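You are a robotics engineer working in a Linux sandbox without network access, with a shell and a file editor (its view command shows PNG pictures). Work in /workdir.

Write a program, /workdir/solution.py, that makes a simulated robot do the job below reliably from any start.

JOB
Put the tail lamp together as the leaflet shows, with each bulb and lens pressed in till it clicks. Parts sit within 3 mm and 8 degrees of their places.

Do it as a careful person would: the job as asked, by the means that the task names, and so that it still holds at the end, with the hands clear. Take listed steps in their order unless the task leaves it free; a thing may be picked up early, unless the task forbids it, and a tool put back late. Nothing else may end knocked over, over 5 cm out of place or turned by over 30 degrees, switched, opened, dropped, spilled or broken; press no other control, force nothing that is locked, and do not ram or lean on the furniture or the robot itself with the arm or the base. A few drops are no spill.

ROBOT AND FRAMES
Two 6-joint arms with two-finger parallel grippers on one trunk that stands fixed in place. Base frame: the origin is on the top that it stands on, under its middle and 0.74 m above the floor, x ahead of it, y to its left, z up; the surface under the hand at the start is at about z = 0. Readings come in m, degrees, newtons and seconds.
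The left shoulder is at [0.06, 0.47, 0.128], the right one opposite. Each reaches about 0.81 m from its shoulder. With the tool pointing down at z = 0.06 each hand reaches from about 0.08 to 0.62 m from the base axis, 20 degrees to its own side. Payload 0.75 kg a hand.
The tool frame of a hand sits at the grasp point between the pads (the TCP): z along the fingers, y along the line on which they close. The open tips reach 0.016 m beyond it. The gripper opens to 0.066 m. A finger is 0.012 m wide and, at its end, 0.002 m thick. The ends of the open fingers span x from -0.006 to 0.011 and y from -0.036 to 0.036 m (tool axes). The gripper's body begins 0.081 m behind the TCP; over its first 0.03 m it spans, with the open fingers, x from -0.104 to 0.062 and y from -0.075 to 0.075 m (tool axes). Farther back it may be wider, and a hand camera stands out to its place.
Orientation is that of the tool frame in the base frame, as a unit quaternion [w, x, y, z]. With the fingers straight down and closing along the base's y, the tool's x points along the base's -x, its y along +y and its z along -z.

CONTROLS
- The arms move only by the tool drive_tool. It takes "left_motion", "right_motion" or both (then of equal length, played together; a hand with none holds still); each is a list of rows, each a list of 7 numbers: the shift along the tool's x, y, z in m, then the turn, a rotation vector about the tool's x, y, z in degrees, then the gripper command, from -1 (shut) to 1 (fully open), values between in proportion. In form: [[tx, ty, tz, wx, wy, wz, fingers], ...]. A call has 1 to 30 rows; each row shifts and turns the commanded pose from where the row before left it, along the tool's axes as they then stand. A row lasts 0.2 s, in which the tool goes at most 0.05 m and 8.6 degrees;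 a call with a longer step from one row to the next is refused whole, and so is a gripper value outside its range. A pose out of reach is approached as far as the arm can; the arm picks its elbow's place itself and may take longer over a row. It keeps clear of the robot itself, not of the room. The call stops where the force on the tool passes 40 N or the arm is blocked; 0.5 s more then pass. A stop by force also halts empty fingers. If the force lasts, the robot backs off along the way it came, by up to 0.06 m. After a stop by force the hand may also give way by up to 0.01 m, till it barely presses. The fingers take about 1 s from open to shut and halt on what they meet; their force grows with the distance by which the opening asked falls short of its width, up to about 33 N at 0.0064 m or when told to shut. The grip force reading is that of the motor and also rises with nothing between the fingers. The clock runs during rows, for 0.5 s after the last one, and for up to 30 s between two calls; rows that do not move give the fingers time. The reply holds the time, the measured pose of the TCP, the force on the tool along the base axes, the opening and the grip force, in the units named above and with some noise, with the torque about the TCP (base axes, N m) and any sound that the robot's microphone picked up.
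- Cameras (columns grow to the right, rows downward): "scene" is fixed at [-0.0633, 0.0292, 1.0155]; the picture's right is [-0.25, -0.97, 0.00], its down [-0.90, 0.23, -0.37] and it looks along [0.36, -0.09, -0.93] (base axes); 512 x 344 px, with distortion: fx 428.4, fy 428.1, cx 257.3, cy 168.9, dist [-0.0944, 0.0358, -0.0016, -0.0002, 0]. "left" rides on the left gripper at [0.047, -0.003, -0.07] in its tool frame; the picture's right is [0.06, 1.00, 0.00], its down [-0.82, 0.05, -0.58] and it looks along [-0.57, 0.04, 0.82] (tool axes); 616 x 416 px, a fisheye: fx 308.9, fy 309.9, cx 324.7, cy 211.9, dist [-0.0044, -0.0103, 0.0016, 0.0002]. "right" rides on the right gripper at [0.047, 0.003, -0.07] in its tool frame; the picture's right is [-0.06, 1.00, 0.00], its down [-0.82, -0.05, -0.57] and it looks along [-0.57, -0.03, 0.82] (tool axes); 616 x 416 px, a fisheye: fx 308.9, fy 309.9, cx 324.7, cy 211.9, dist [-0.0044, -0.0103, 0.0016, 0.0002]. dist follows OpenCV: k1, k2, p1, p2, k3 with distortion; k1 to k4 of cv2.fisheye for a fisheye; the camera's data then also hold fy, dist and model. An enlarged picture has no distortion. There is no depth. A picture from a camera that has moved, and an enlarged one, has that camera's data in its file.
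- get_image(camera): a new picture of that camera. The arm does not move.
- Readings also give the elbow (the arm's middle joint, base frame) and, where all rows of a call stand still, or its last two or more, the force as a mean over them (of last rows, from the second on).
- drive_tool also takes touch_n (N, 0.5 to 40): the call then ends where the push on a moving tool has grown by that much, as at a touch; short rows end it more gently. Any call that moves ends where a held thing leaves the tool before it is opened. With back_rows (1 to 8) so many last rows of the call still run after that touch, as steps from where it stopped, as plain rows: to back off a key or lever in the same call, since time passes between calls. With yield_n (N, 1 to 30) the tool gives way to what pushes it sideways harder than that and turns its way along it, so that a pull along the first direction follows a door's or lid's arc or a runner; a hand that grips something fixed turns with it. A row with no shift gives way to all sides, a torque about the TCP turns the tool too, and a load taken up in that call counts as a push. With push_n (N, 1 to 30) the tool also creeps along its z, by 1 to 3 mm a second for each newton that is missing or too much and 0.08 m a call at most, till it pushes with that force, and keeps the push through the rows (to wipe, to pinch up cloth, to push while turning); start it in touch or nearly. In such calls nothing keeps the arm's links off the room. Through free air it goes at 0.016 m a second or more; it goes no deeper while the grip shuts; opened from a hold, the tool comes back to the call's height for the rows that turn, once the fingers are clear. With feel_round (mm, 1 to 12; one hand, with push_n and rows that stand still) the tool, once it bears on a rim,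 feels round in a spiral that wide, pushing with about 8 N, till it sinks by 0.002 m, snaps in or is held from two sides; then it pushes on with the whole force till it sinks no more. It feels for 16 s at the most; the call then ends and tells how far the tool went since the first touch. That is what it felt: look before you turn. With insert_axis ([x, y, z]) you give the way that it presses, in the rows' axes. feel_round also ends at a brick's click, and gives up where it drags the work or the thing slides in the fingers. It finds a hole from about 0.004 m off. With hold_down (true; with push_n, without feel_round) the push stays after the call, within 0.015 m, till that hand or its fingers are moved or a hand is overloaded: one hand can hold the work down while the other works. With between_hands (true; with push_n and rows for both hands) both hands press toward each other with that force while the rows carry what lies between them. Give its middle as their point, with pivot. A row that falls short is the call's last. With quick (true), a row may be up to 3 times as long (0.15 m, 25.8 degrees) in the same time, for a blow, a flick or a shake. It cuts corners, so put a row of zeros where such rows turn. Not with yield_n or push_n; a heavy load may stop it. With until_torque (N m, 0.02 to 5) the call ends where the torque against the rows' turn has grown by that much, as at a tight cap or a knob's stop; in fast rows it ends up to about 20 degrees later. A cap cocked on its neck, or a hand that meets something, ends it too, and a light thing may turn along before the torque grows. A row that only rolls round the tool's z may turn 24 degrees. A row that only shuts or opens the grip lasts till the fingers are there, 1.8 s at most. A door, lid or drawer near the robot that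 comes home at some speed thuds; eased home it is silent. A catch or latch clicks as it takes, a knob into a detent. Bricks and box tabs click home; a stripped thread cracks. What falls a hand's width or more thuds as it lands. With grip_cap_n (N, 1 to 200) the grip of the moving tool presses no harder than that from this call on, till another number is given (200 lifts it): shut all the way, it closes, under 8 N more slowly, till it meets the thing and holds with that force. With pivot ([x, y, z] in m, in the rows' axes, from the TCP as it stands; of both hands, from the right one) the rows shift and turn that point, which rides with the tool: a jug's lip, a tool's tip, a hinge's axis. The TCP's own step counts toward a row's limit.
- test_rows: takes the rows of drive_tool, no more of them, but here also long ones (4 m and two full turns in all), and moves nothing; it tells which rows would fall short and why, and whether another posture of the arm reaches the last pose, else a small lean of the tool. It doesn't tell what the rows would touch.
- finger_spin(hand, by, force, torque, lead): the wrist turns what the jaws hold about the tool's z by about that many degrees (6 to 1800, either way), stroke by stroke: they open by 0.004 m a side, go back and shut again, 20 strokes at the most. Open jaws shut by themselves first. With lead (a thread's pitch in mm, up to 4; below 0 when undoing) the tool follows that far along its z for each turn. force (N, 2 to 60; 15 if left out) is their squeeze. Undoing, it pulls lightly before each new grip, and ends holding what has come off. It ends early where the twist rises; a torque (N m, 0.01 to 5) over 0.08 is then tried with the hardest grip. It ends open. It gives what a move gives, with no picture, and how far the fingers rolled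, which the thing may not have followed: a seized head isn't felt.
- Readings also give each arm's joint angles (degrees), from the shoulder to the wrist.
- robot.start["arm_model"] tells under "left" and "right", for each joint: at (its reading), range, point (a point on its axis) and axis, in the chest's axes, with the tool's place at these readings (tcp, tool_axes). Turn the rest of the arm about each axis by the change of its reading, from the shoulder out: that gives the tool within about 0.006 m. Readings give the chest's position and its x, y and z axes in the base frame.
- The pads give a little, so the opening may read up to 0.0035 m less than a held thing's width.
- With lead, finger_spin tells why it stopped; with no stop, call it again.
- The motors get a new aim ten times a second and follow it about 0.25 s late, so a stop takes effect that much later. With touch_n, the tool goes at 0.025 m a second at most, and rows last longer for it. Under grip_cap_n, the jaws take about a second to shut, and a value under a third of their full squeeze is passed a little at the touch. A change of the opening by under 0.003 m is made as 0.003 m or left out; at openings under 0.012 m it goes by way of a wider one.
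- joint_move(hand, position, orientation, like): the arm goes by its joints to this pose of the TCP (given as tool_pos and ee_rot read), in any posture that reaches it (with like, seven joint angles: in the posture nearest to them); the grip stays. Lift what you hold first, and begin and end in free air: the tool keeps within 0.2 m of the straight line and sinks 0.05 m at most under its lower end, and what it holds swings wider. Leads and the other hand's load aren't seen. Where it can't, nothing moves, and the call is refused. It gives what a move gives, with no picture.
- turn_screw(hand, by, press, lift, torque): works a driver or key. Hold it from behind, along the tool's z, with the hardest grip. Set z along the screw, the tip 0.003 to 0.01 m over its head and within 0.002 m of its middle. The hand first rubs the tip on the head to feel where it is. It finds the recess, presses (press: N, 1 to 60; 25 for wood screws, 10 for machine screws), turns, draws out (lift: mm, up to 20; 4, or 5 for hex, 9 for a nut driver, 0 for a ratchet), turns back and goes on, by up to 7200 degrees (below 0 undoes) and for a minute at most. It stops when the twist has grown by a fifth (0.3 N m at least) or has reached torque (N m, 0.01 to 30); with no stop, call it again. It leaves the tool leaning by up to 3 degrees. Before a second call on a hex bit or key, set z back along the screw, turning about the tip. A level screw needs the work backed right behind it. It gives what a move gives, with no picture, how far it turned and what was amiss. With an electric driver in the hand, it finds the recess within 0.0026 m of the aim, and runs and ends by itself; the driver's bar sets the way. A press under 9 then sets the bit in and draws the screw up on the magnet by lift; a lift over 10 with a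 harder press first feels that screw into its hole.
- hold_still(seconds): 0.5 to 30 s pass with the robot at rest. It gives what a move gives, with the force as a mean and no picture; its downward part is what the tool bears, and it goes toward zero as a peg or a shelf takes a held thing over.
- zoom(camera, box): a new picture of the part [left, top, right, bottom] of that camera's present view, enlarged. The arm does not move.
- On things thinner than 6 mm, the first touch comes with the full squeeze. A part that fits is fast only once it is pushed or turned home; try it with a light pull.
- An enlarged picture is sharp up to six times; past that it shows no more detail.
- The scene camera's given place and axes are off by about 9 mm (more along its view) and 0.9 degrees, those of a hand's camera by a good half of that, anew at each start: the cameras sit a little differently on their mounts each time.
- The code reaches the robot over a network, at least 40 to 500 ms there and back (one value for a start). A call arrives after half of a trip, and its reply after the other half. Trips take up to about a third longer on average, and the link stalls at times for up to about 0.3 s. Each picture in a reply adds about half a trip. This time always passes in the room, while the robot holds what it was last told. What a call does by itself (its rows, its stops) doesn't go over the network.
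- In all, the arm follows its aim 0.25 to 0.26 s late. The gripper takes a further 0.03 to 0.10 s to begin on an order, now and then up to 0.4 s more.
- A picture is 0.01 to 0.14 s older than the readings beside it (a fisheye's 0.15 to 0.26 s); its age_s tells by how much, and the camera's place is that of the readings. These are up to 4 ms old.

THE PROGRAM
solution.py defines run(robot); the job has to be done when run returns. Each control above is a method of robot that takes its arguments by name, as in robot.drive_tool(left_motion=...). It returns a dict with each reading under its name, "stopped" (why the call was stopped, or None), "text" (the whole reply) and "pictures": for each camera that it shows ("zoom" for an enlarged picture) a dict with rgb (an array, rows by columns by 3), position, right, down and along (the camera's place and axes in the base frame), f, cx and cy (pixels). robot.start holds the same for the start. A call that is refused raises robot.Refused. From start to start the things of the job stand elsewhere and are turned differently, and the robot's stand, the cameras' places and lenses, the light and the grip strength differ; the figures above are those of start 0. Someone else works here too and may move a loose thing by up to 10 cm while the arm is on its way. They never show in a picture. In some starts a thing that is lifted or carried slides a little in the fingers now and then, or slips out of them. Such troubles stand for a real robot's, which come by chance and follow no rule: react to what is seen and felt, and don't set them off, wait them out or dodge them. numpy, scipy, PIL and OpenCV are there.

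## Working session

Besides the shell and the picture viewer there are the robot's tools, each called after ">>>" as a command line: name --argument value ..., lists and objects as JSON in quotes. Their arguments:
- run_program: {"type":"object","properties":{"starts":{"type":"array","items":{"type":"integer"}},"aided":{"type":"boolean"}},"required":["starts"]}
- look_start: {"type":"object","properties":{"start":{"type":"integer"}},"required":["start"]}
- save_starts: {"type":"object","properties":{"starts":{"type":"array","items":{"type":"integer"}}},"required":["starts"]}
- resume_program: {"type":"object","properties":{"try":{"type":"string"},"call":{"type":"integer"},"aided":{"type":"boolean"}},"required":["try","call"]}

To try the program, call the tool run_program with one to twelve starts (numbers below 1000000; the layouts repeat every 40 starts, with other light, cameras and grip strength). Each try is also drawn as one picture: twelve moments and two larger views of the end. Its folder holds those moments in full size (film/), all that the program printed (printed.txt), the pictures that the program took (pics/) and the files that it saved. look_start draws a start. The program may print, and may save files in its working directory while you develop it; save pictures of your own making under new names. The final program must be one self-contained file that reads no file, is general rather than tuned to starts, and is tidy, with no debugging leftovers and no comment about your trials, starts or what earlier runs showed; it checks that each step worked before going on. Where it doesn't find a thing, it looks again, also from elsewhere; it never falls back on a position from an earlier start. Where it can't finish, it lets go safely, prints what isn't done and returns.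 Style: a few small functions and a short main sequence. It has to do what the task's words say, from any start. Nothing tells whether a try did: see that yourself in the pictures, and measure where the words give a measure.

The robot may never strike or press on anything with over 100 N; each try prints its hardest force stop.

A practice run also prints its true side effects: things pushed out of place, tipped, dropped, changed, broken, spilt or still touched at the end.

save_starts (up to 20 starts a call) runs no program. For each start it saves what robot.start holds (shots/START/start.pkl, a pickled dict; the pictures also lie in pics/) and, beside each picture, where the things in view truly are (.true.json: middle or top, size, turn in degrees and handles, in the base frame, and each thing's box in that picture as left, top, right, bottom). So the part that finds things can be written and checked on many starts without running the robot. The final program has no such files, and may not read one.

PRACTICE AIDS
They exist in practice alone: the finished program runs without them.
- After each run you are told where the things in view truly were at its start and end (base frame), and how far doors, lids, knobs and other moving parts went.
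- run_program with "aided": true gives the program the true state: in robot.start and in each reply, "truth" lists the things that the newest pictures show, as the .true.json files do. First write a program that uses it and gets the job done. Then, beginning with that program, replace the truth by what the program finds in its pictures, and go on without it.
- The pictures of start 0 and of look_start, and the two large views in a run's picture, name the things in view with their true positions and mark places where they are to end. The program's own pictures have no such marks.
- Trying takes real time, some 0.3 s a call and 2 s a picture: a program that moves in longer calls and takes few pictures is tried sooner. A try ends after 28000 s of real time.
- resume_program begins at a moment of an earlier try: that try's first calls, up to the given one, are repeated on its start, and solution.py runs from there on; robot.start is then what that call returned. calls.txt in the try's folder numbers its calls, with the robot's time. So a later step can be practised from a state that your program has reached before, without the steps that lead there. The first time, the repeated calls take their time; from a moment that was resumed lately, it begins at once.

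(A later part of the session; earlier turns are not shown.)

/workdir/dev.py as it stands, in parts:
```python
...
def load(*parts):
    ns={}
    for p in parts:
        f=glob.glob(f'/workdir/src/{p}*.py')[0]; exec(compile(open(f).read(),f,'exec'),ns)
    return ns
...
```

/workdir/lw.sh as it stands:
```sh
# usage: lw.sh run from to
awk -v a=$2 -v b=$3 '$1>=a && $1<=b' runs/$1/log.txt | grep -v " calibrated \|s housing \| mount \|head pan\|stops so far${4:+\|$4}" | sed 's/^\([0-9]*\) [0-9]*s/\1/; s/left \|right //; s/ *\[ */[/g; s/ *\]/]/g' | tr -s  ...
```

```bash
cd /workdir && W=170 sh lw.sh 033_start7 355 470 "trued\|told\|spot"; W=170 sh lw.sh 033_start24 255 300 "trued\|told\|spot";  W=170 sh lw.sh 033_start28 165 205 "trued\|told\|spot"; W=170 sh lw.sh 033_start17 318 360 "trued\|told\|spot"
```

```text
364 examined amber bulb 0.94 0[244. 321.3 7.6][0.6 -0.8 0.] TRUE[241. 322. 8.] 145.0 90[-0.003, 0.018]
364 plan amber bulb left True 24.38 15 35 55[266.3 67.1 23.5]
367 pregrasp amber bulb 0.95 0.94[-0.4 -0.2 0. -0.2 -0.2 -0.4]
371 gripped amber bulb 13.7 19.5[0.3 0.2 -0.4 -0.3 0. -0.1]
377 measured amber bulb 0.84[-0.3 0.1 0.5 -2.2 -1.9 -5.5][-0. 85.5 57.3 3.5 -2.8 173.6] TRUE[266. 65. 75.] 84.0 0[0.056, 0.094]
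380 measured amber bulb 0.88[-0.6 0.7 0.3 0.5 0.9 -1.3][1.4 87.7 52.6 -1.7 1. 179.] TRUE[266. 68. 72.] 91.0 4[0.052, 0.091]
386 measured amber bulb 0.76[1.2 -1.2 -0. 1.6 1.5 1.1][-2.1 91.1 31.8 2.1 -2.7 -178.7] TRUE[265. 69. 54.] 92.0 2[0.035, 0.074]
392 measured amber bulb 0.83[-1.8 2. -0.2 -1.3 -1.4 -4.5][1.9 86.7 41.1 1.6 -2. 175.9] TRUE[269. 64. 59.] 91.0 0[0.04, 0.078]
398 measured amber bulb 0.76[-5.3 3.6 -3.7 6.4 0.9 24.1][1.8 81.1 34.5 1.6 -9.1 -155.6] TRUE[266. 64. 53.] 95.0 2[0.034, 0.072]
398 TROUBLE amber bulb the left amber bulb sits too far askew in the hand
415 examined amber bulb 0.95 0[286.6 211.1 8.2][0.7 -0.7 0.] TRUE[284. 212. 8.] -23.0 90[-0.003, 0.018]
415 plan amber bulb right True 19.78 15 40 50[266.3 67.1 23.5]
420 pregrasp amber bulb 0.87 0.87[0.8 2.2 -1. 0. 0.3 0.2]
426 gripped amber bulb 13.9 18.8[-2.1 1.6 0. -0.3 -0.6 -0.1]
432 measured amber bulb 0.82[-0.8 0.6 0.9 0.5 -0.3 0.2][-1.6 91.1 56.9 0.5 0.3 0.6] TRUE[264. 71. 75.] -88.0 1[0.056, 0.094]
436 measured amber bulb 0.86[1.1 -0.4 -0.1 -1.2 -2. 0.1][0.6 87.1 51.8 -1. -2.3 -0.] TRUE[265. 67. 70.] -89.0 0[0.051, 0.089]
442 measured amber bulb 0.91[-2.9 2.1 -3.4 1.7 1.7 0.6][-1. 91.4 33.4 1.9 1.4 0.1] TRUE[267. 69. 55.] -89.0 2[0.036, 0.075]
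448 measured amber bulb 0.85[2.2 -1.7 3.8 -1.1 -0.3 -1.5][4.7 85.2 37.7 -1.2 -0.4 -1.6] TRUE[270. 66. 56.] -90.0 1[0.037, 0.075]
454 measured amber bulb 0.85[1.4 0.2 -0.5 -0. 0.6 -11.8][-0.1 87.5 35.5 -0. 1. -11.7] TRUE[265. 68. 54.] -88.0 1[0.035, 0.073]
458 measured amber bulb 0.89[-0.8 -0.7 4.2 1.5 1.2 12.6][-0.9 87.9 40.1 1.2 1.2 12.6] TRUE[263. 68. 55.] -76.0 0[0.036, 0.074]
459 lowered[-1.3, -2.8, 5.1][0.9 0.1 1.9]
461 measured amber bulb 0.87[-0.1 0.6 1.2 1.7 0.9 2.2][0.6 88.4 26.5 1.8 0.1 2.6] TRUE[265. 68. 40.] -89.0 2[0.021, 0.06]
465 measured amber bulb 0.8[-0.1 -0.2 -1.3 -0.8 -0.3 -0.9][-0.3 88.1 32.6 -0.9 -0.1 -0.9] TRUE[264. 69. 48.] -92.0 4[0.028, 0.067]
466 lowered[-1.5, -2.1, 4.3][0.8 0.1 1.9]
468 measured amber bulb 0.87[-0. -0.1 1.9 0.8 1. -0.5][0.4 88.1 27. 1. 0.2 -0.3] TRUE[265. 69. 40.] -90.0 3[0.021, 0.06]
255 pregrasp amber bulb 0.88 0.74[-0.1 -1.9 1. -0.7 0. -0.]
260 gripped amber bulb 13.8 18.3[-0.6 -1.4 -2.1 0.3 -0.1 -0.2]
266 measured amber bulb 0.79[-0.8 -2.2 4.3 -5.5 0.3 -10.8][0.7 -81.8 57.7 -0.4 -10.1 168.9] TRUE[315. -57. 75.] -89.0 1[0.056, 0.094]
271 measured amber bulb 0.81[-0.2 0.5 0.3 -2.6 1.9 -3.][1.1 -87.3 53.2 -3.2 -4.5 176.8] TRUE[315. -59. 71.] -79.0 6[0.051, 0.091]
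277 measured amber bulb 0.84[-0.9 -1. -0.5 -1.4 2. -3.1][1.3 -87.7 33.8 -2.8 -1.8 176.4] TRUE[315. -60. 52.] -76.0 9[0.032, 0.072]
283 measured amber bulb 0.79[-1.3 -2.1 0.5 -4.3 2.4 -1.6][0.3 -85.7 36.5 -3.6 -6.9 178.2] TRUE[314. -60. 54.] -72.0 10[0.034, 0.075]
289 measured amber bulb 0.76[-1.1 -0.6 0. -1.2 2.1 -1.3][0.6 -86.3 36.5 -3.5 -2.3 178.7] TRUE[314. -59. 55.] -69.0 15[0.034, 0.076]
295 measured amber bulb 0.79[0.4 2.3 -0.2 4.3 -1.1 -1.4][-0.3 -91.9 34.4 1.5 6.8 178.2] TRUE[315. -62. 53.] -68.0 18[0.031, 0.074]
296 lowered[-1.6, -0.8, 7.3][3.5 1.8 6.9]
298 measured amber bulb 0.82[-0.6 0.2 0.5 0.6 0.8 1.1][3.9 -85.2 30.7 2.6 0. -178.5] TRUE[318. -58. 49.] -66.0 16[0.028, 0.07]
169 examined amber bulb 0.96 0[418.7 194.6 7.7][0. 1. 0.] TRUE[415. 196. 8.] -71.0 90[0.0, 0.015]
169 plan amber bulb left True 18.67 15 50 40[318. 116.1 23.5]
172 pregrasp amber bulb 0.88 0.89[0.6 0.5 -1.1 0.7 -0.3 0.5]
176 gripped amber bulb 14.1 17.9[-1.5 0.1 -0.6 -0.1 -0. -0.1]
182 measured amber bulb 0.86[-0.1 -0.3 0.9 -1.1 0.8 0.][-1.7 84.2 57.1 -0.9 0. -0.] TRUE[313. 114. 76.] 89.0 0[0.057, 0.095]
185 measured amber bulb 0.86[-0.5 -0.1 -0. 0.3 0.8 0.5][-1.1 86.6 52.1 0.3 0.8 0.5] TRUE[314. 116. 71.] 89.0 1[0.052, 0.09]
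189 measured amber bulb 0.86[-1.5 -1.5 -0. -3.3 2.7 0.8][-1.9 86.2 34.8 -3. 2.5 0.1] TRUE[315. 118. 54.] 88.0 1[0.034, 0.073]
195 measured amber bulb 0.83[-0.2 -0.2 0.5 -0.9 0.6 -1.1][-2.2 86.8 36.9 -1.2 0.6 -1.2] TRUE[314. 118. 56.] 88.0 5[0.036, 0.076]
198 measured amber bulb 0.88[-0.1 0.3 0.1 0.1 -0.4 0.7][0.2 88.3 34.7 0.2 0. 0.7] TRUE[316. 119. 54.] 89.0 6[0.034, 0.074]
199 lowered[-3.6, 5.9, 8.9][-0.8 -2.6 5.8]
201 measured amber bulb 0.84[-1.3 -0.8 -0.1 -1.2 2.7 0.5][-2.2 84.9 29.2 -1.8 2.1 0.3] TRUE[315. 116. 48.] 88.0 6[0.028, 0.068]
318 pregrasp amber bulb 0.9 0.86[0.7 1.1 0.5 -0.1 0.2 0.4]
323 gripped amber bulb 13.6 18.1[0.6 -0.4 -0.7 -0.1 -0. 0.2]
330 measured amber bulb 0.72[-1.6 -1.9 0.6 -3.2 3.3 1.][-2.8 -89.5 52.8 -3.7 3.8 1.3] TRUE[214. -58. 70.] 89.0 1[0.051, 0.089]
334 measured amber bulb 0.79[0.8 1.1 0.3 1.9 -0.7 -0.3][1.4 -87.4 53.9 1.7 -1.1 -0.2] TRUE[216. -58. 71.] 88.0 4[0.051, 0.091]
340 measured amber bulb 0.8[-0.7 -0.9 -0.1 -1.3 0.6 0.8][-0.3 -89.2 35.4 -1.3 0.7 0.6] TRUE[215. -58. 53.] 88.0 2[0.033, 0.072]
345 measured amber bulb 0.85[0.5 0.1 -0. 0.5 -0. 1.][1.1 -88.2 35. 0.4 0. 1.1] TRUE[216. -58. 52.] 87.0 4[0.033, 0.072]
348 measured amber bulb 0.83[1.6 -0.1 -0.4 0.2 0.4 -0.2][1.9 -88.5 35.7 0.1 0.3 -0.3] TRUE[216. -59. 53.] 86.0 4[0.034, 0.073]
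354 measured amber bulb 0.81[-0.5 1.5 1.1 2.1 -1.3 -0.9][-0.9 -86.3 37.5 1.9 -1.2 -1.1] TRUE[213. -57. 54.] 86.0 4[0.035, 0.074]
355 lowered[1.8, -0.8, 5.4][0.3 -0.1 5.2]
357 measured amber bulb 0.84[-1.7 -2. 0.3 -1.7 1.4 1.7][-1.5 -90.1 28.6 -1.9 0.9 1.] TRUE[214. -58. 45.] 86.0 2[0.026, 0.065]
```

```bash
cd /workdir && python3 t54.py 033_start24 266 && cp v/a.png v/1.png && python3 t54.py 033_start7 386 442 && cp v/a.png v/2.png && python3 t54.py 033_start28 189 && cp v/a.png v/3.png && python3 t54.py 033_start17 330 && python3 -c "
import cv2,numpy as np
cv2.imwrite('v/a.png',cv2.resize(np.vstack([cv2.imread(f'v/{n}.png') for n in '123a']),None,fx=.85,fy=.85,interpolation=cv2.INTER_AREA))"
```

```text
(no output)
```

View /workdir/v/a.png

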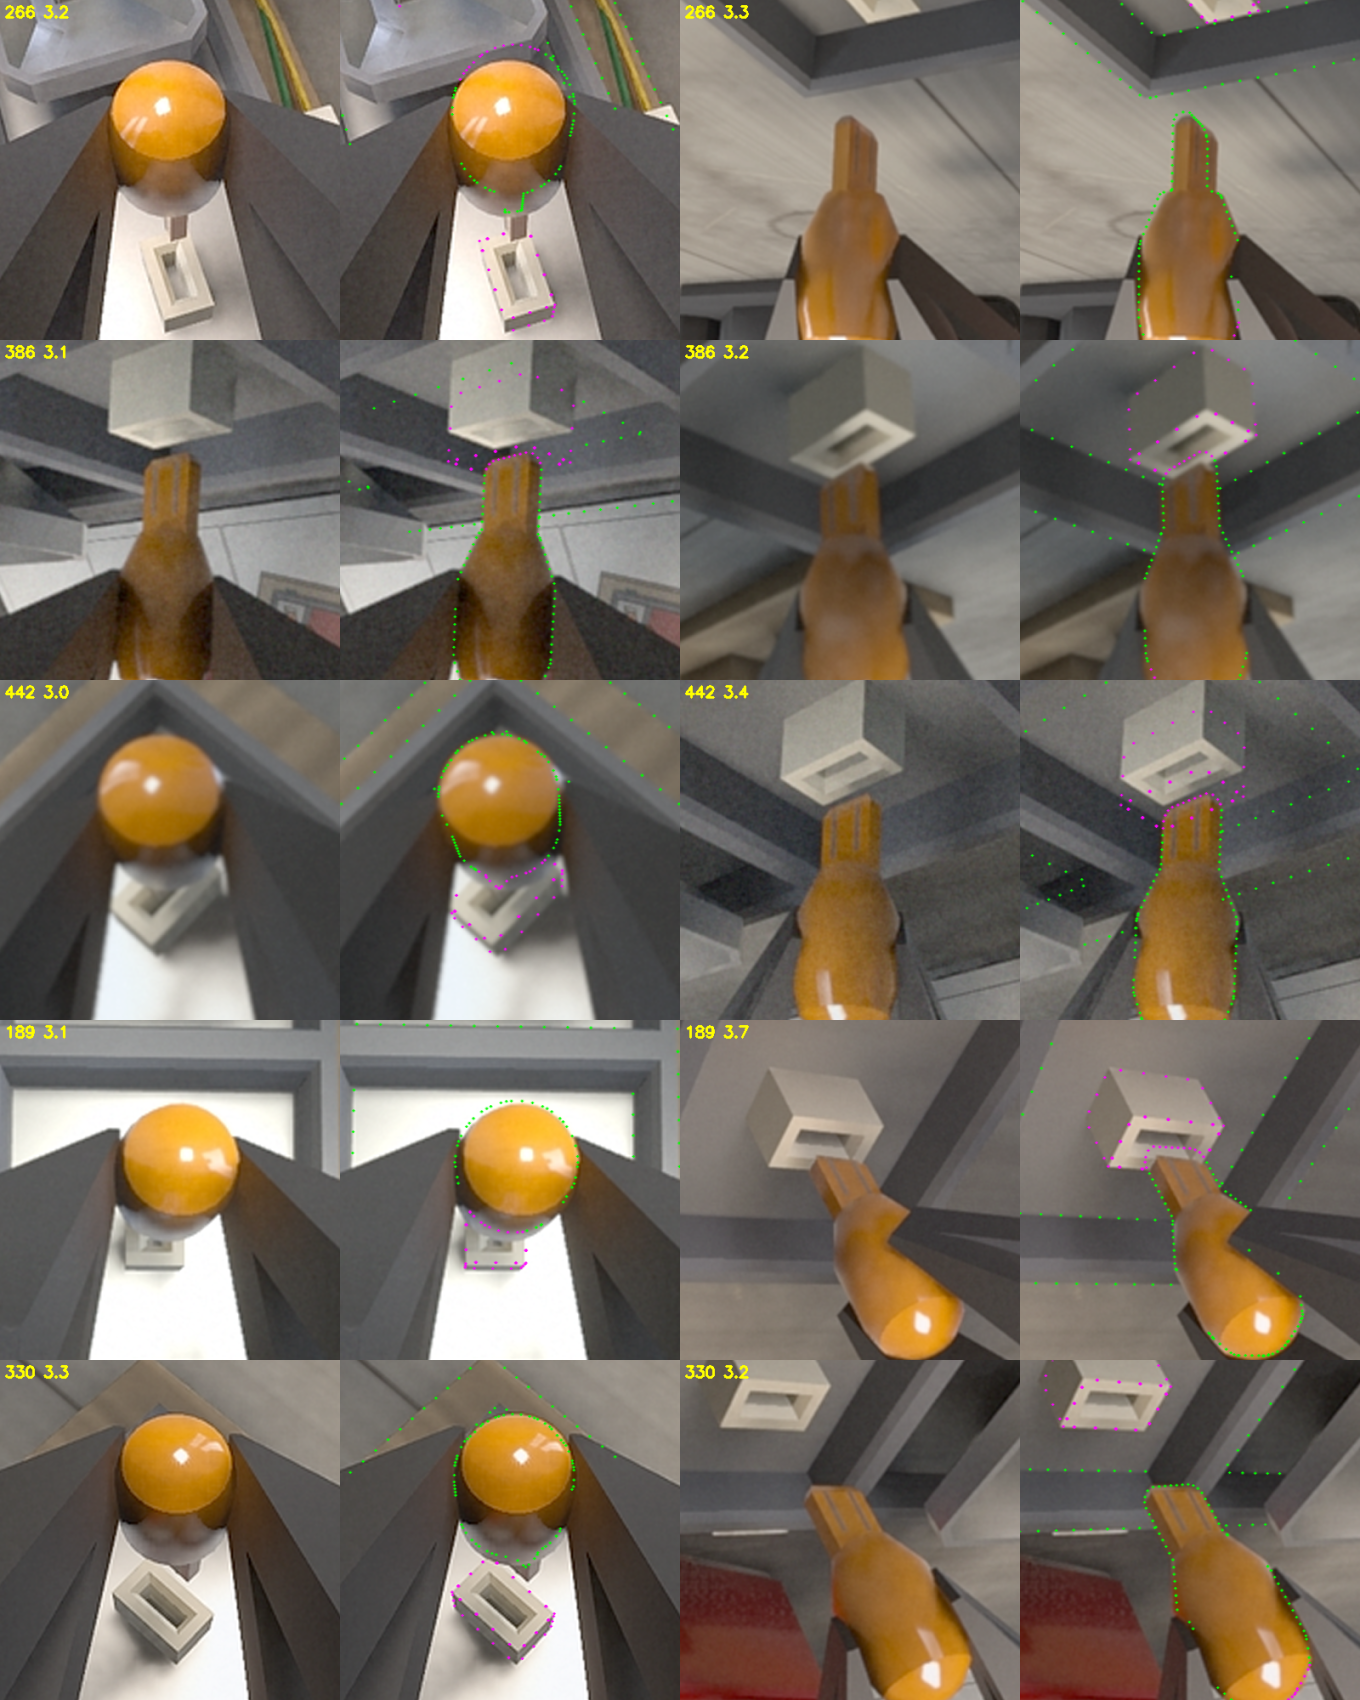

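```bash
cd /workdir && W=170 sh lw.sh 033_start7 372 470 "told\|spot" | cut -c1-100; cat t41.py
```

```text
377 trued 0.57[-0.2 -0.2 -0.7 -0.1 -0.1 0.]
377 trued 0.8[-0.8 -0.6 1.2 -0.4 -0.3 -0.2]
377 measured amber bulb 0.84[-0.3 0.1 0.5 -2.2 -1.9 -5.5][-0. 85.5 57.3 3.5 -2.8 173.6] TRUE[266. 65
380 trued 0.55[-0.8 0.4 0.4 0.1 0.2 -0.3]
380 trued 0.8[-0.1 -0.2 0.1 -0. -0.2 -0.1]
380 measured amber bulb 0.88[-0.6 0.7 0.3 0.5 0.9 -1.3][1.4 87.7 52.6 -1.7 1. 179.] TRUE[266. 68. 72
386 trued 0.57[1.5 -1.3 3.9 0. -0. -0.1]
386 trued 0.78[0.1 0.2 -0. 0.1 0. 0.1]
386 measured amber bulb 0.76[1.2 -1.2 -0. 1.6 1.5 1.1][-2.1 91.1 31.8 2.1 -2.7 -178.7] TRUE[265. 69.
392 trued 0.51[1.1 -1.3 -5.5 -0.1 0.1 -0.]
392 trued 0.78[0.1 0.2 -0.1 0. -0.1 -0.1]
392 measured amber bulb 0.83[-1.8 2. -0.2 -1.3 -1.4 -4.5][1.9 86.7 41.1 1.6 -2. 175.9] TRUE[269. 64.
398 trued 0.55[3.1 1.8 -1.3 -0.1 0.2 0.]
398 trued 0.76[-0.2 0.1 -0.3 0.1 0. 0.]
398 measured amber bulb 0.76[-5.3 3.6 -3.7 6.4 0.9 24.1][1.8 81.1 34.5 1.6 -9.1 -155.6] TRUE[266. 64
398 TROUBLE amber bulb the left amber bulb sits too far askew in the hand
415 examined amber bulb 0.95 0[286.6 211.1 8.2][0.7 -0.7 0.] TRUE[284. 212. 8.] -23.0 90[-0.003, 0.0
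415 plan amber bulb right True 19.78 15 40 50[266.3 67.1 23.5]
420 pregrasp amber bulb 0.87 0.87[0.8 2.2 -1. 0. 0.3 0.2]
426 gripped amber bulb 13.9 18.8[-2.1 1.6 0. -0.3 -0.6 -0.1]
432 trued 0.76[-1.1 -1. -1.1 0.2 0.2 -0.4]
432 trued 0.55[-0.3 -0. 0.4 -0.1 0.3 0.1]
432 measured amber bulb 0.82[-0.8 0.6 0.9 0.5 -0.3 0.2][-1.6 91.1 56.9 0.5 0.3 0.6] TRUE[264. 71. 75
436 trued 0.82[-0. 0.1 0.2 -0.2 0.4 0.1]
436 trued 0.55[-0.6 -0. 0. -0.1 0.2 -0.2]
436 measured amber bulb 0.86[1.1 -0.4 -0.1 -1.2 -2. 0.1][0.6 87.1 51.8 -1. -2.3 -0.] TRUE[265. 67. 7
442 trued 0.85[0.2 -0.1 -0.1 -0. -0.1 0.3]
442 trued 0.53[1.7 -1.7 3. 0.1 -0. -0.1]
442 measured amber bulb 0.91[-2.9 2.1 -3.4 1.7 1.7 0.6][-1. 91.4 33.4 1.9 1.4 0.1] TRUE[267. 69. 55.
448 trued 0.84[0. -0. 0.6 -0.2 0.1 -0.2]
448 trued 0.57[-1.6 1.7 -3.4 0.1 0. 0.3]
448 measured amber bulb 0.85[2.2 -1.7 3.8 -1.1 -0.3 -1.5][4.7 85.2 37.7 -1.2 -0.4 -1.6] TRUE[270. 66
454 trued 0.86[0.1 0.1 -0.2 -0.1 -0.3 -0.]
454 trued 0.52[0.1 0.1 0.2 -0.1 -0.1 -0.]
454 measured amber bulb 0.85[1.4 0.2 -0.5 -0. 0.6 -11.8][-0.1 87.5 35.5 -0. 1. -11.7] TRUE[265. 68. 
458 trued 0.85[-0.3 0. -0.3 0.3 0. 0.1]
458 trued 0.54[-0.2 -1. -4.4 0. 0.2 -0.2]
458 measured amber bulb 0.89[-0.8 -0.7 4.2 1.5 1.2 12.6][-0.9 87.9 40.1 1.2 1.2 12.6] TRUE[263. 68. 
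459 lowered[-1.3, -2.8, 5.1][0.9 0.1 1.9]
461 trued 0.87[0.2 0.3 0.2 -0.1 0.1 0.1]
461 trued 0.64[2.3 -0.6 -2.8 0.1 -0.4 -0.]
461 measured amber bulb 0.87[-0.1 0.6 1.2 1.7 0.9 2.2][0.6 88.4 26.5 1.8 0.1 2.6] TRUE[265. 68. 40.]
465 trued 0.85[-0.4 -0.2 0.1 0. -0.1 -0.2]
465 trued 0.62[-0.1 -2.6 0.5 0.2 -0.3 0.1]
465 measured amber bulb 0.8[-0.1 -0.2 -1.3 -0.8 -0.3 -0.9][-0.3 88.1 32.6 -0.9 -0.1 -0.9] TRUE[264. 
466 lowered[-1.5, -2.1, 4.3][0.8 0.1 1.9]
468 trued 0.86[0.8 -0.1 0.2 0. 0.2 0.3]
468 trued 0.65[0.5 2.4 -1.5 0.1 0.5 0.]
468 measured amber bulb 0.87[-0. -0.1 1.9 0.8 1. -0.5][0.4 88.1 27. 1. 0.2 -0.3] TRUE[265. 69. 40.] 
import os; os.environ['PARTS']='a b c d e f g h'
from dev import *
ims=[]
for spec in sys.argv[1:]:
  run,want=spec.split(':'); want=want.split(',')
  for e in entries(run):
    if e['line'].split()[0] in want and e['tag'][0]=='trued':
        v=with_arms(e)[0]; im=draw(v,HOUSING,e['pose'],v.arms+things_of(e,'housing')); print(e['line'],im.shape,v.eye.round())
        ims.append(cv2.resize(im,(500,500)))
while len(ims)%3: ims.append(0*ims[0])
cv2.imwrite('v/a.png',np.vstack([np.hstack(ims[i:i+3]) for i in range(0,len(ims),3)]))
```

```bash
cd /workdir && python3 t41.py 033_start7:380,386,436,442
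```

```text
380 889s trued 0.55 [-0.8  0.4  0.4  0.1  0.2 -0.3] (616, 616, 3) [194. 142.  80.]
380 889s trued 0.8 [-0.1 -0.2  0.1 -0.  -0.2 -0.1] (616, 616, 3) [349. -18. 104.]
386 903s trued 0.57 [ 1.5 -1.3  3.9  0.  -0.  -0.1] (616, 616, 3) [192. 140.  65.]
386 903s trued 0.78 [ 0.1  0.2 -0.   0.1  0.   0.1] (616, 616, 3) [351. -18. 104.]
436 1027s trued 0.82 [-0.   0.1  0.2 -0.2  0.4  0.1] (616, 616, 3) [292.  47. 163.]
436 1027s trued 0.55 [-0.6 -0.   0.  -0.1  0.2 -0.2] (616, 616, 3) [179. 148. 108.]
442 1040s trued 0.85 [ 0.2 -0.1 -0.1 -0.  -0.1  0.3] (616, 616, 3) [296.  46. 146.]
442 1040s trued 0.53 [ 1.7 -1.7  3.   0.1 -0.  -0.1] (616, 616, 3) [179. 148. 108.]
```

View /workdir/v/a.png

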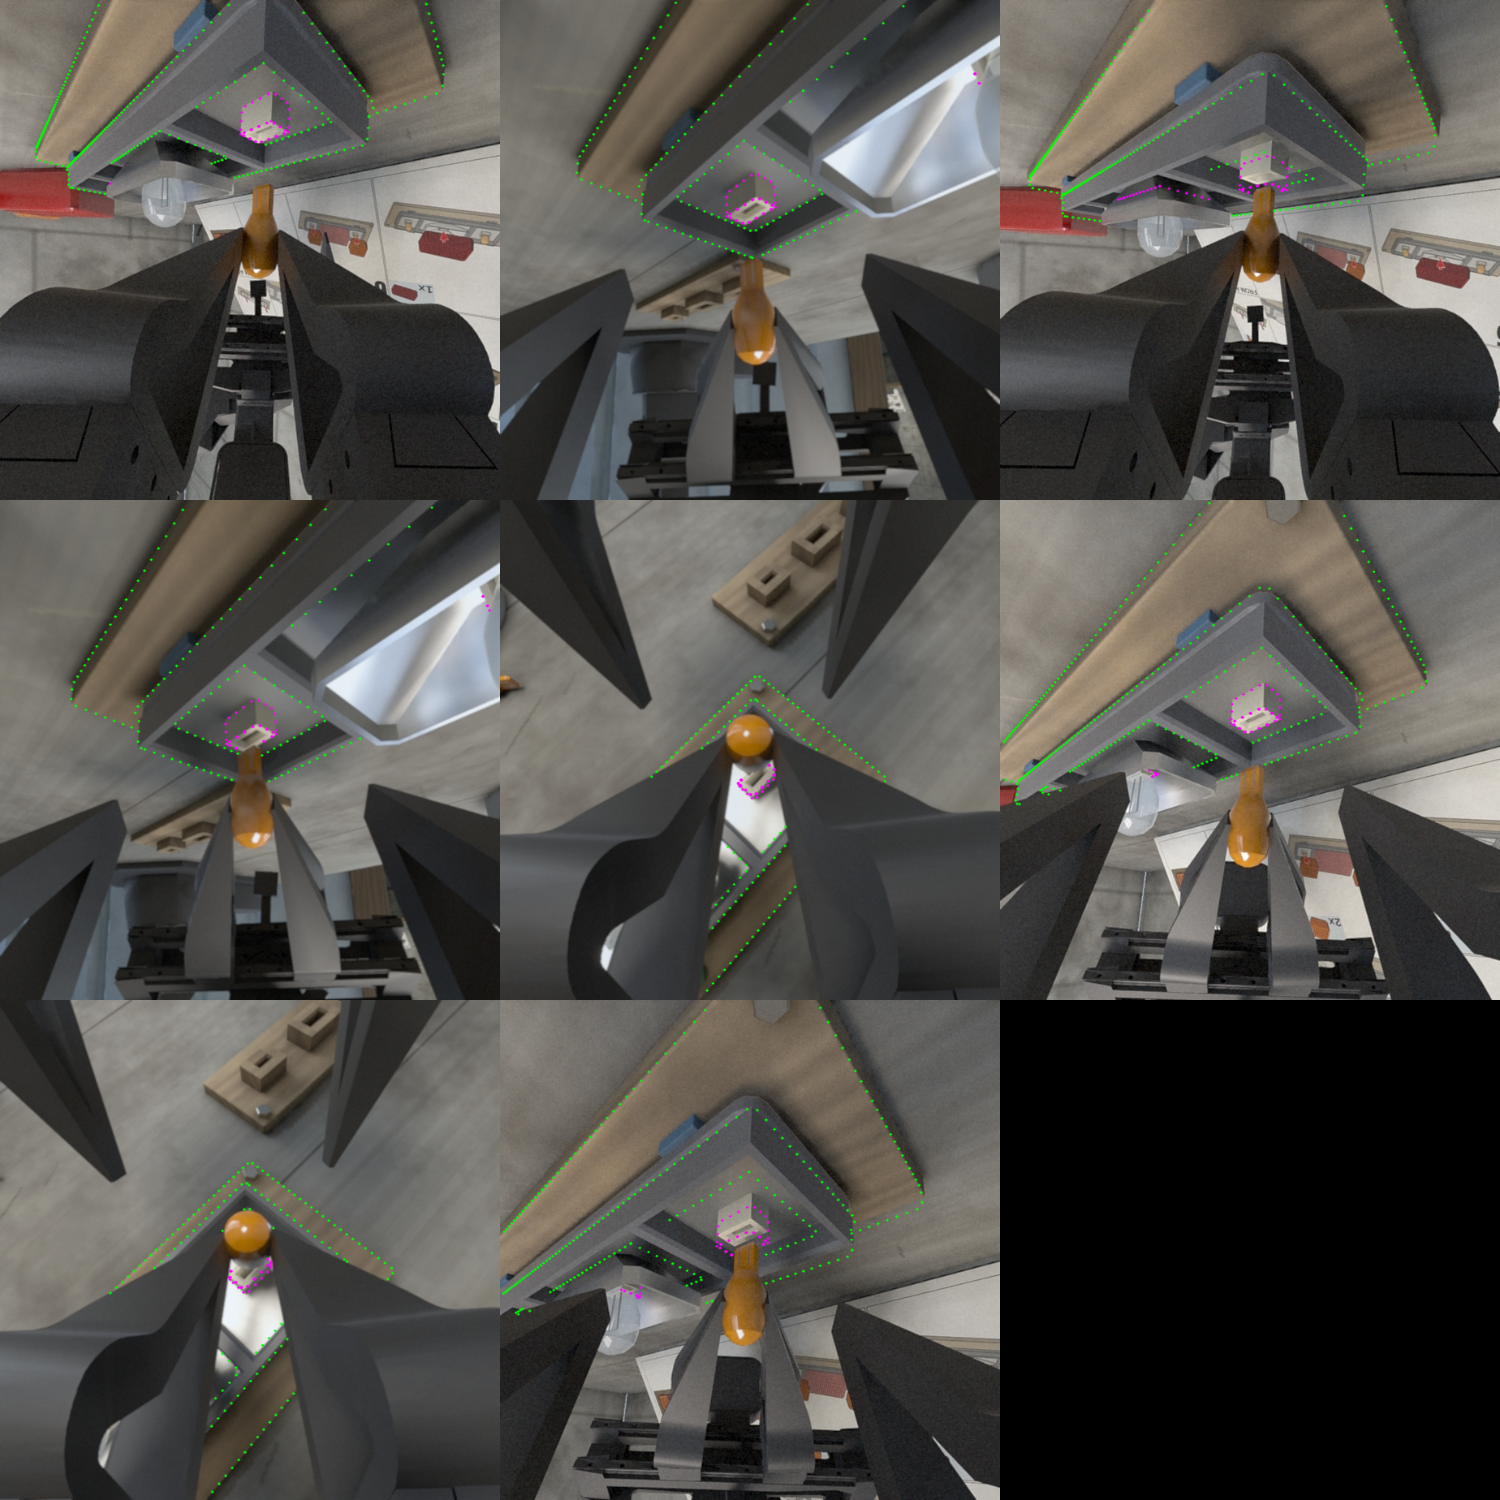

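```bash
cd /workdir && python3 - <<'E'
s=open('replay.py').read()
s=s.replace("def replay(ep):\n","def replay(ep):\n    if isinstance(ep,int): ep=eps[ep]\n").replace("p.map(replay,eps,1)","p.map(replay,range(len(eps)),1)").replace("logs=list(logs)","logs=[tuple(x) for x in logs]")
open('replay.py','w').write(s)
E
time N=1 python3 replay.py base '033_*' "e,b"; cat > t56.py <<'E'
from mlib import *
R=pickle.load(open(f'/tmp/replay_{sys.argv[1]}.pkl','rb'))
for name in ('reflector','stop bulb','amber bulb','stop lens','indicator'):
    M=[ep[0] for ep in R if name in ep[0]['part'] and ep[0]['blind'] is not None]
    print(name)
    for m in M: print('  ',m['run'][9:],m['call'],'blind',m['blind'].round(1),'new',m['new'].round(1),'trued',[round(l[1],2) for l in m['logs'] if l[0]=='trued'])
E
python3 t56.py base
```

```text
reflector  low0 old n 12 lat  0.4  0.5  1.0 | z  0.4  0.7  0.9 | yaw  0.3  0.5  0.5 | tilt  0.4  0.6  0.7 
reflector  low0 new n 12 lat  0.4  0.5  1.0 | z  0.4  0.7  0.9 | yaw  0.3  0.5  0.5 | tilt  0.4  0.6  0.7 | t 4.4
stop bulb  low0 old n 12 lat  0.5  1.2  2.3 | z  0.3  0.7  0.7 | yaw  1.1  2.5  4.9 | tilt  0.4  0.8  0.8 
stop bulb  low0 new n 12 lat  0.5  1.2  2.3 | z  0.3  0.7  0.7 | yaw  1.1  2.5  4.9 | tilt  0.4  0.8  0.8 | t 4.5
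amber bulb low0 old n 29 lat  0.6  1.4  3.0 | z  0.5  1.2  1.8 | yaw  1.4 10.7 13.7 | tilt  0.9  2.3  5.8 
amber bulb low0 new n 29 lat  0.6  1.4  3.0 | z  0.5  1.2  1.8 | yaw  1.4 10.7 13.7 | tilt  0.9  2.3  5.8 | t 3.9
stop lens  low0 old n 10 lat  1.1  1.8  2.4 | z  0.3  0.9  1.1 | yaw  0.2  0.4  0.4 | tilt  0.5  0.8  1.0 
stop lens  low0 new n 10 lat  1.1  1.8  2.4 | z  0.3  0.9  1.1 | yaw  0.2  0.4  0.4 | tilt  0.5  0.8  1.0 | t 2.8
indicator  low0 old n 21 lat  0.5  1.1  3.6 | z  0.3  0.6  1.1 | yaw  0.3  0.6  0.9 | tilt  0.7  1.1  1.4 
indicator  low0 new n 21 lat  0.5  1.1  3.6 | z  0.3  0.6  1.1 | yaw  0.3  0.6  0.9 | tilt  0.7  1.1  1.4 | t 2.7
reflector
   14 98 blind [-0.  -0.8 -0.   0.1 -0.9] new [ 0.1 -0.3  0.1  0.1 -0.7] trued [0.83, 0.75]
   17 136 blind [ 0.4 -0.6  0.7 -0.4  0.1] new [ 0.1  0.1  0.9 -0.1  0.3] trued [0.87, 0.72]
   23 112 blind [0.4 2.1 0.7 0.1 0.7] new [-0.2 -0.1 -0.2 -0.4  0.6] trued [0.83, 0.71]
   24 98 blind [ 1.1 -0.7  0.8  0.1  0.3] new [ 0.2 -0.2  0.6  0.   0.6] trued [0.86, 0.78]
   25 99 blind [-0.4 -0.5 -0.4  0.  -0.5] new [-0.2  0.   0.2  0.  -0.3] trued [0.86, 0.74]
   26 98 blind [ 0.1 -0.6  4.1 -0.3 -0.4] new [ 0.2 -0.3  0.1 -0.5 -0.3] trued [0.89, 0.75]
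   27 97 blind [-1.1  0.3  5.1  0.  -0.6] new [-0.4 -0.3  0.5  0.1 -0.4] trued [0.89, 0.77]
   28 100 blind [ 0.8  0.2  0.8  0.1 -0.3] new [ 0.3  0.2  0.7 -0.2 -0.3] trued [0.86, 0.77]
   30 149 blind [ 0.2  0.6  0.5 -0.1 -0.6] new [ 0.1  0.4  0.5 -0.4 -0.4] trued [0.85, 0.77]
   31 207 blind [-1.3 -1.8 -0.3 -0.2  0.5] new [-0.3 -0.9 -0.4  0.5  0.4] trued [0.87, 0.75]
   7 234 blind [-0.1 -0.   0.3 -0.4  0.2] new [ 0.2 -0.1  0.6 -0.5  0.1] trued [0.82, 0.75]
   8 131 blind [ 0.4 -0.2 -0.2 -0.4  0.3] new [ 0.2 -0.3  0.2 -0.5  0.5] trued [0.91, 0.7]
stop bulb
   14 172 blind [-0.3  0.8 -0.6 -0.   0.3] new [-0.2  0.4  0.2  1.1  0.8] trued [0.85, 0.72]
   17 199 blind [ 0.  -0.4 -0.3  1.6 -0.1] new [-0.4  0.4  0.6  0.5 -0.4] trued [0.77, 0.72]
   23 183 blind [-1.4 -0.4 -1.8 -1.7 -0. ] new [-0.5 -0.4  0.3 -2.1  0.5] trued [0.64, 0.7]
   24 138 blind [ 1.6 -1.   1.2  1.9 -1.1] new [-2.1 -0.9  0.7  4.9 -0.8] trued [0.77, 0.76]
   25 160 blind [-0.5  1.   0.6  0.9 -0.8] new [-0.7  0.3  0.   2.4 -0.3] trued [0.85, 0.79]
   26 159 blind [-1.3  2.1 -0.8 -9.5  1.4] new [-1.1  0.6 -0.6  0.1  0.2] trued [0.8, 0.81]
   26 191 blind [ 0.2  2.7 -1.6  0.4 -0.8] new [-0.2  0.2  0.3 -1.1  0.2] trued [0.95, 0.81]
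   28 137 blind [ 1.1  0.2 -1.5  0.9  0.4] new [ 0.2  0.5 -0.   1.5  0.6] trued [0.89, 0.77]
   30 214 blind [ 0.1 -2.4 -0.5  1.3 -2.5] new [ 0.4 -0.4  0.   0.9 -0.6] trued [0.86, 0.77]
   31 398 blind [ 1.5 -0.3 -0.6 -7.3  0.5] new [ 0.2  0.1  0.7 -2.5 -0.4] trued [0.77, 0.77]
   7 303 blind [ 0.1 -0.5  1.9 -1.1  0.6] new [ 0.5  0.  -0.4 -0.9 -0.4] trued [0.76, 0.65]
   8 170 blind [ -0.   -0.7   0.4 -12.7  -0.3] new [-0.4 -0.1  0.2  1.1  0.2] trued [0.87, 0.79]
amber bulb
   14 229 blind [-0.8  0.2 -0.9  0.8 -0.7] new [ 0.2  0.4 -0.4  3.2  0.2] trued [0.8, 0.83]
   14 307 blind [-0.3  1.2 -0.5 -2.3  0.5] new [-0.1  1.4 -0.2  2.5  2. ] trued [0.8, 0.82]
   14 396 blind [-0.4  1.1 -0.1 -1.  -0.2] new [ 0.5  0.9  0.2 -0.4 -0.2] trued [0.81, 0.84]
   14 540 blind [-0.3  0.1 -0.1  0.2 -0.7] new [-0.4  0.5  0.5  3.2  2. ] trued [0.87, 0.65]
   17 267 blind [ 0.8  1.1 -1.  -2.2 -0.2] new [-0.3  0.4  0.   3.9  2.1] trued [0.81, 0.84]
   17 330 blind [ 1.1 -0.4  0.7  1.6 -0.6] new [-0.5 -0.3  1.6  2.4  4.3] trued [0.78, 0.58]
   17 437 blind [ 1.3 -0.9  0.8  0.6 -0.7] new [-0.1 -0.2  0.6  2.  -0.8] trued [0.83, 0.59]
   23 254 blind [-0.9  2.  -0.6 -0.7 -0.7] new [-0.4  0.3 -0.4  0.2 -0.7] trued [0.81, 0.83]
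   23 303 blind [-2.3 -2.3  1.3 -0.7 -1.1] new [-0.7 -0.6  1.1 -0.3 -0.7] trued [0.67, 0.84]
   24 186 blind [-0.3 -0.5  0.4  1.6 -0.4] new [-0.2 -0.2  1.   1.7 -0.1] trued [0.83, 0.83]
   24 266 blind [-0.7  1.5 -3.6 -1.2 -0.1] new [  0.4   2.9   1.4 -11.9   5.8] trued [0.78, 0.79]
   24 360 blind [-1.1 -0.  -0.7  1.8 -0.8] new [ 0.7  1.5 -0.   1.4 -1.4] trued [0.54, 0.78]
   25 230 blind [-0.3  0.3  0.4 19.1 -0.2] new [-0.4 -0.  -0.1  3.5 -0.3] trued [0.7, 0.83]
   25 291 blind [-0.3  1.  -0.2  1.6 -0.4] new [0.3 0.5 0.  0.5 1.1] trued [0.89, 0.71]
   26 249 blind [ -1.    3.1  -1.3 -12.9   0. ] new [ -0.6   0.5   0.3 -10.9   0.2] trued [0.74, 0.84]
   26 350 blind [ 1.1  1.1  0.5 -0.6  0.3] new [-0.5 -0.9 -0.   0.3  1.9] trued [0.77, 0.76]
   28 182 blind [ 0.7  0.5 -1.5  1.   1. ] new [ 0.3  0.5 -0.1  1.   0.9] trued [0.79, 0.81]
   28 274 blind [-0.6  1.5 -0.4 -8.2 -0.4] new [-0.5  0.9 -0.5 -4.2 -0.4] trued [0.78, 0.83]
   28 341 blind [-1.   2.6  0.9 -0.1  0.4] new [-0.4 -0.   0.7 -1.6  1.1] trued [0.68, 0.86]
   30 262 blind [-0.  -1.5 -0.   1.   0.8] new [-0.  -0.6  0.9  1.1  0.1] trued [0.7, 0.85]
   30 337 blind [0.3 0.6 1.4 1.1 0.7] new [-0.2  0.1  0.8  0.2  1.3] trued [0.65, 0.86]
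   31 478 blind [ -5.8  -1.3  -0.4 -13.3  -0.2] new [ -0.5   0.8   1.8 -10.7   1. ] trued [0.75, 0.83]
   31 588 blind [-2.4 -0.8 -1.   0.3  1. ] new [-0.1  0.3  0.4 -0.6 -0.8] trued [0.95, 0.71]
   7 377 blind [-1.6  0.6 -0.3  5.2  0.5] new [-0.3 -0.2  1.1 -0.4  3. ] trued [0.57, 0.8]
   7 432 blind [ 0.1 -1.8 -0.9 -2.  -0.2] new [-0.5 -0.   0.7 -1.4 -0.5] trued [0.76, 0.55]
   7 617 blind [ 0.7  0.7 -0.3  0.1  0.3] new [ 0.2  0.7 -0.1  0.6  0.3] trued [0.84, 0.85]
   7 759 blind [-0.6 -0.2  0.9 -1.1 -0.1] new [ 0.6 -0.9  1.  -0.8  0.1] trued [0.9, 0.66]
   8 228 blind [  0.6   0.9   1.7 -17.6  -0.8] new [  1.3   0.7   0.4 -13.7   1.4] trued [0.65, 0.83]
   8 299 blind [-1.6  1.   0.5 -6.2  1.1] new [ 0.3 -0.2  0.8 -1.3  1.1] trued [0.76, 0.84]
stop lens
   14 589 blind [-0.2  0.1  0.2  0.4  0.6] new [-1.3  0.3  1.1  0.1  0.8] trued [0.68, 0.62]
   17 484 blind [0.3 0.5 0.1 0.2 0.4] new [ 0.3  0.5 -0.   0.1  1. ] trued [0, 0.66]
   23 344 blind [-0.5 -0.1 -0.8 -0.   0.3] new [-1.3 -2.   0.  -0.1  0.1] trued [0, 0.61]
   24 411 blind [-0.8  0.3 -0.6 -0.1  0.3] new [-1.   0.7 -0.3  0.   0.3] trued [0, 0.58]
   25 355 blind [ 0.3 -0.5  0.1 -0.2 -0.3] new [-0.9 -0.9  0.4 -0.  -0.2] trued [0.84, 0.62]
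   28 386 blind [-0.7  0.9 -0.5 -0.2  0.6] new [-1.8 -0.3 -0.9  0.2  0.7] trued [0.74, 0.65]
   30 392 blind [-0.6  0.4 -0.2 -0.1 -0.4] new [ 0.7  0.5 -0.1 -0.3 -0. ] trued [0, 0.68]
   31 635 blind [-0.1 -0.5  0.4  0.1 -0.8] new [-0.6 -0.6 -0.2  0.2 -0.4] trued [0, 0.6]
   7 815 blind [-0.4  0.1  0.2 -0.2  0.1] new [0.1 0.2 0.1 0.4 0.5] trued [0.79, 0.64]
   8 353 blind [-0.1  0.8 -0.5  0.   0.2] new [ 0.1 -0.2  0.5  0.4  0.6] trued [0.44, 0.62]
indicator
   14 672 blind [ 0.   0.1  0.1 -0.7  0.7] new [ 0.3  0.   0.4 -0.6  0.7] trued [0.95, 0.65]
   14 732 blind [-1.1  0.3 -0.1  0.1 -0.2] new [-1.   0.1 -0.3  0.3 -0.9] trued [0.74, 0.84]
   14 847 blind [-0.3  0.6 -1.   0.3 -0.8] new [ 0.3  0.5  0.2  0.3 -0.5] trued [0.64, 0.85]
   17 530 blind [ 1.1 -1.2 -0.2 -0.6  0.4] new [ 0.7 -0.5  0.  -0.2  0.9] trued [0.89, 0.52]
   17 594 blind [-1.2  0.4  0.4 -0.2  0.1] new [ 0.8  0.2  1.1 -0.1  0.9] trued [0.73, 0.86]
   23 390 blind [ 1.1 -0.  -1.  -0.4  0.5] new [-0.  -0.  -0.1 -0.4  0.4] trued [0.91, 0.61]
   23 436 blind [-1.3 -0.6 10.3 -0.2  0. ] new [-0.3 -0.2  0.4 -0.  -0.8] trued [0.65, 0.85]
   24 481 blind [-1.1 -1.2  0.3  0.6  0.6] new [-1.1 -0.2  0.3 -0.4  0.3] trued [0.59, 0.9]
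   24 552 blind [-1.   0.2 -0.8 -0.   1. ] new [-1.3 -0.5 -0.3 -0.6  0.7] trued [0.66, 0.85]
   25 482 blind [ 1.2 -0.9 -0.1 -0.1 -0.1] new [-0.7 -0.3  0.8  0.2  0.3] trued [0.8, 0.62]
   25 567 blind [-0.4 -0.7 -0.4  0.1  1.1] new [ 0.1 -0.4  0.3  0.5  0.2] trued [0.62, 0.86]
   28 460 blind [-0.6  0.4 -0.3  0.3  0.5] new [-0.4  0.7  0.2 -0.2  0.5] trued [0.89, 0.84]
   28 527 blind [-0.4  0.6 -0.2  0.1  0.8] new [ 0.8 -0.   0.6 -0.2  1.1] trued [0.6, 0.88]
   30 467 blind [-0.7 -0.4 -0.9 -0.3  0.6] new [ 0.5 -0.  -0.1 -0.9  0.3] trued [0.91, 0.65]
   30 528 blind [ 0.3 -0.7  0.4  0.  -0.7] new [ 0.3  0.4 -0.2 -0.3  0.1] trued [0.81, 0.83]
   31 768 blind [ 1.1  0.   0.4 -0.2 -0.6] new [-0.2  0.2  0.6 -0.1 -0.6] trued [0.94, 0.59]
   31 817 blind [-0.2  0.3  0.3 -0.1  0.5] new [-0.3  0.2  0.  -0.2  1.4] trued [0.65, 0.85]
   7 884 blind [-1.2  1.2 -0.4  0.1  0.2] new [-1.1 -3.4 -0.6  0.1  1.3] trued [0.88, 0.53]
   7 954 blind [-0.3  0.2 -0.8  0.2  0.7] new [-0.2  0.2  0.4  0.2  1.1] trued [0.63, 0.85]
   8 414 blind [ 0.1 -0.2  6.7 -0.1  0.5] new [ 0.3  0.4  0.4 -0.3  0.8] trued [0.77]
   8 455 blind [-1.   0.8 -0.5  0.1 -0.3] new [-0.7 -0.  -0.   0.6  0.1] trued [0.65, 0.87]
real	2m38.790s
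user	5m6.174s
sys	0m3.575s
```

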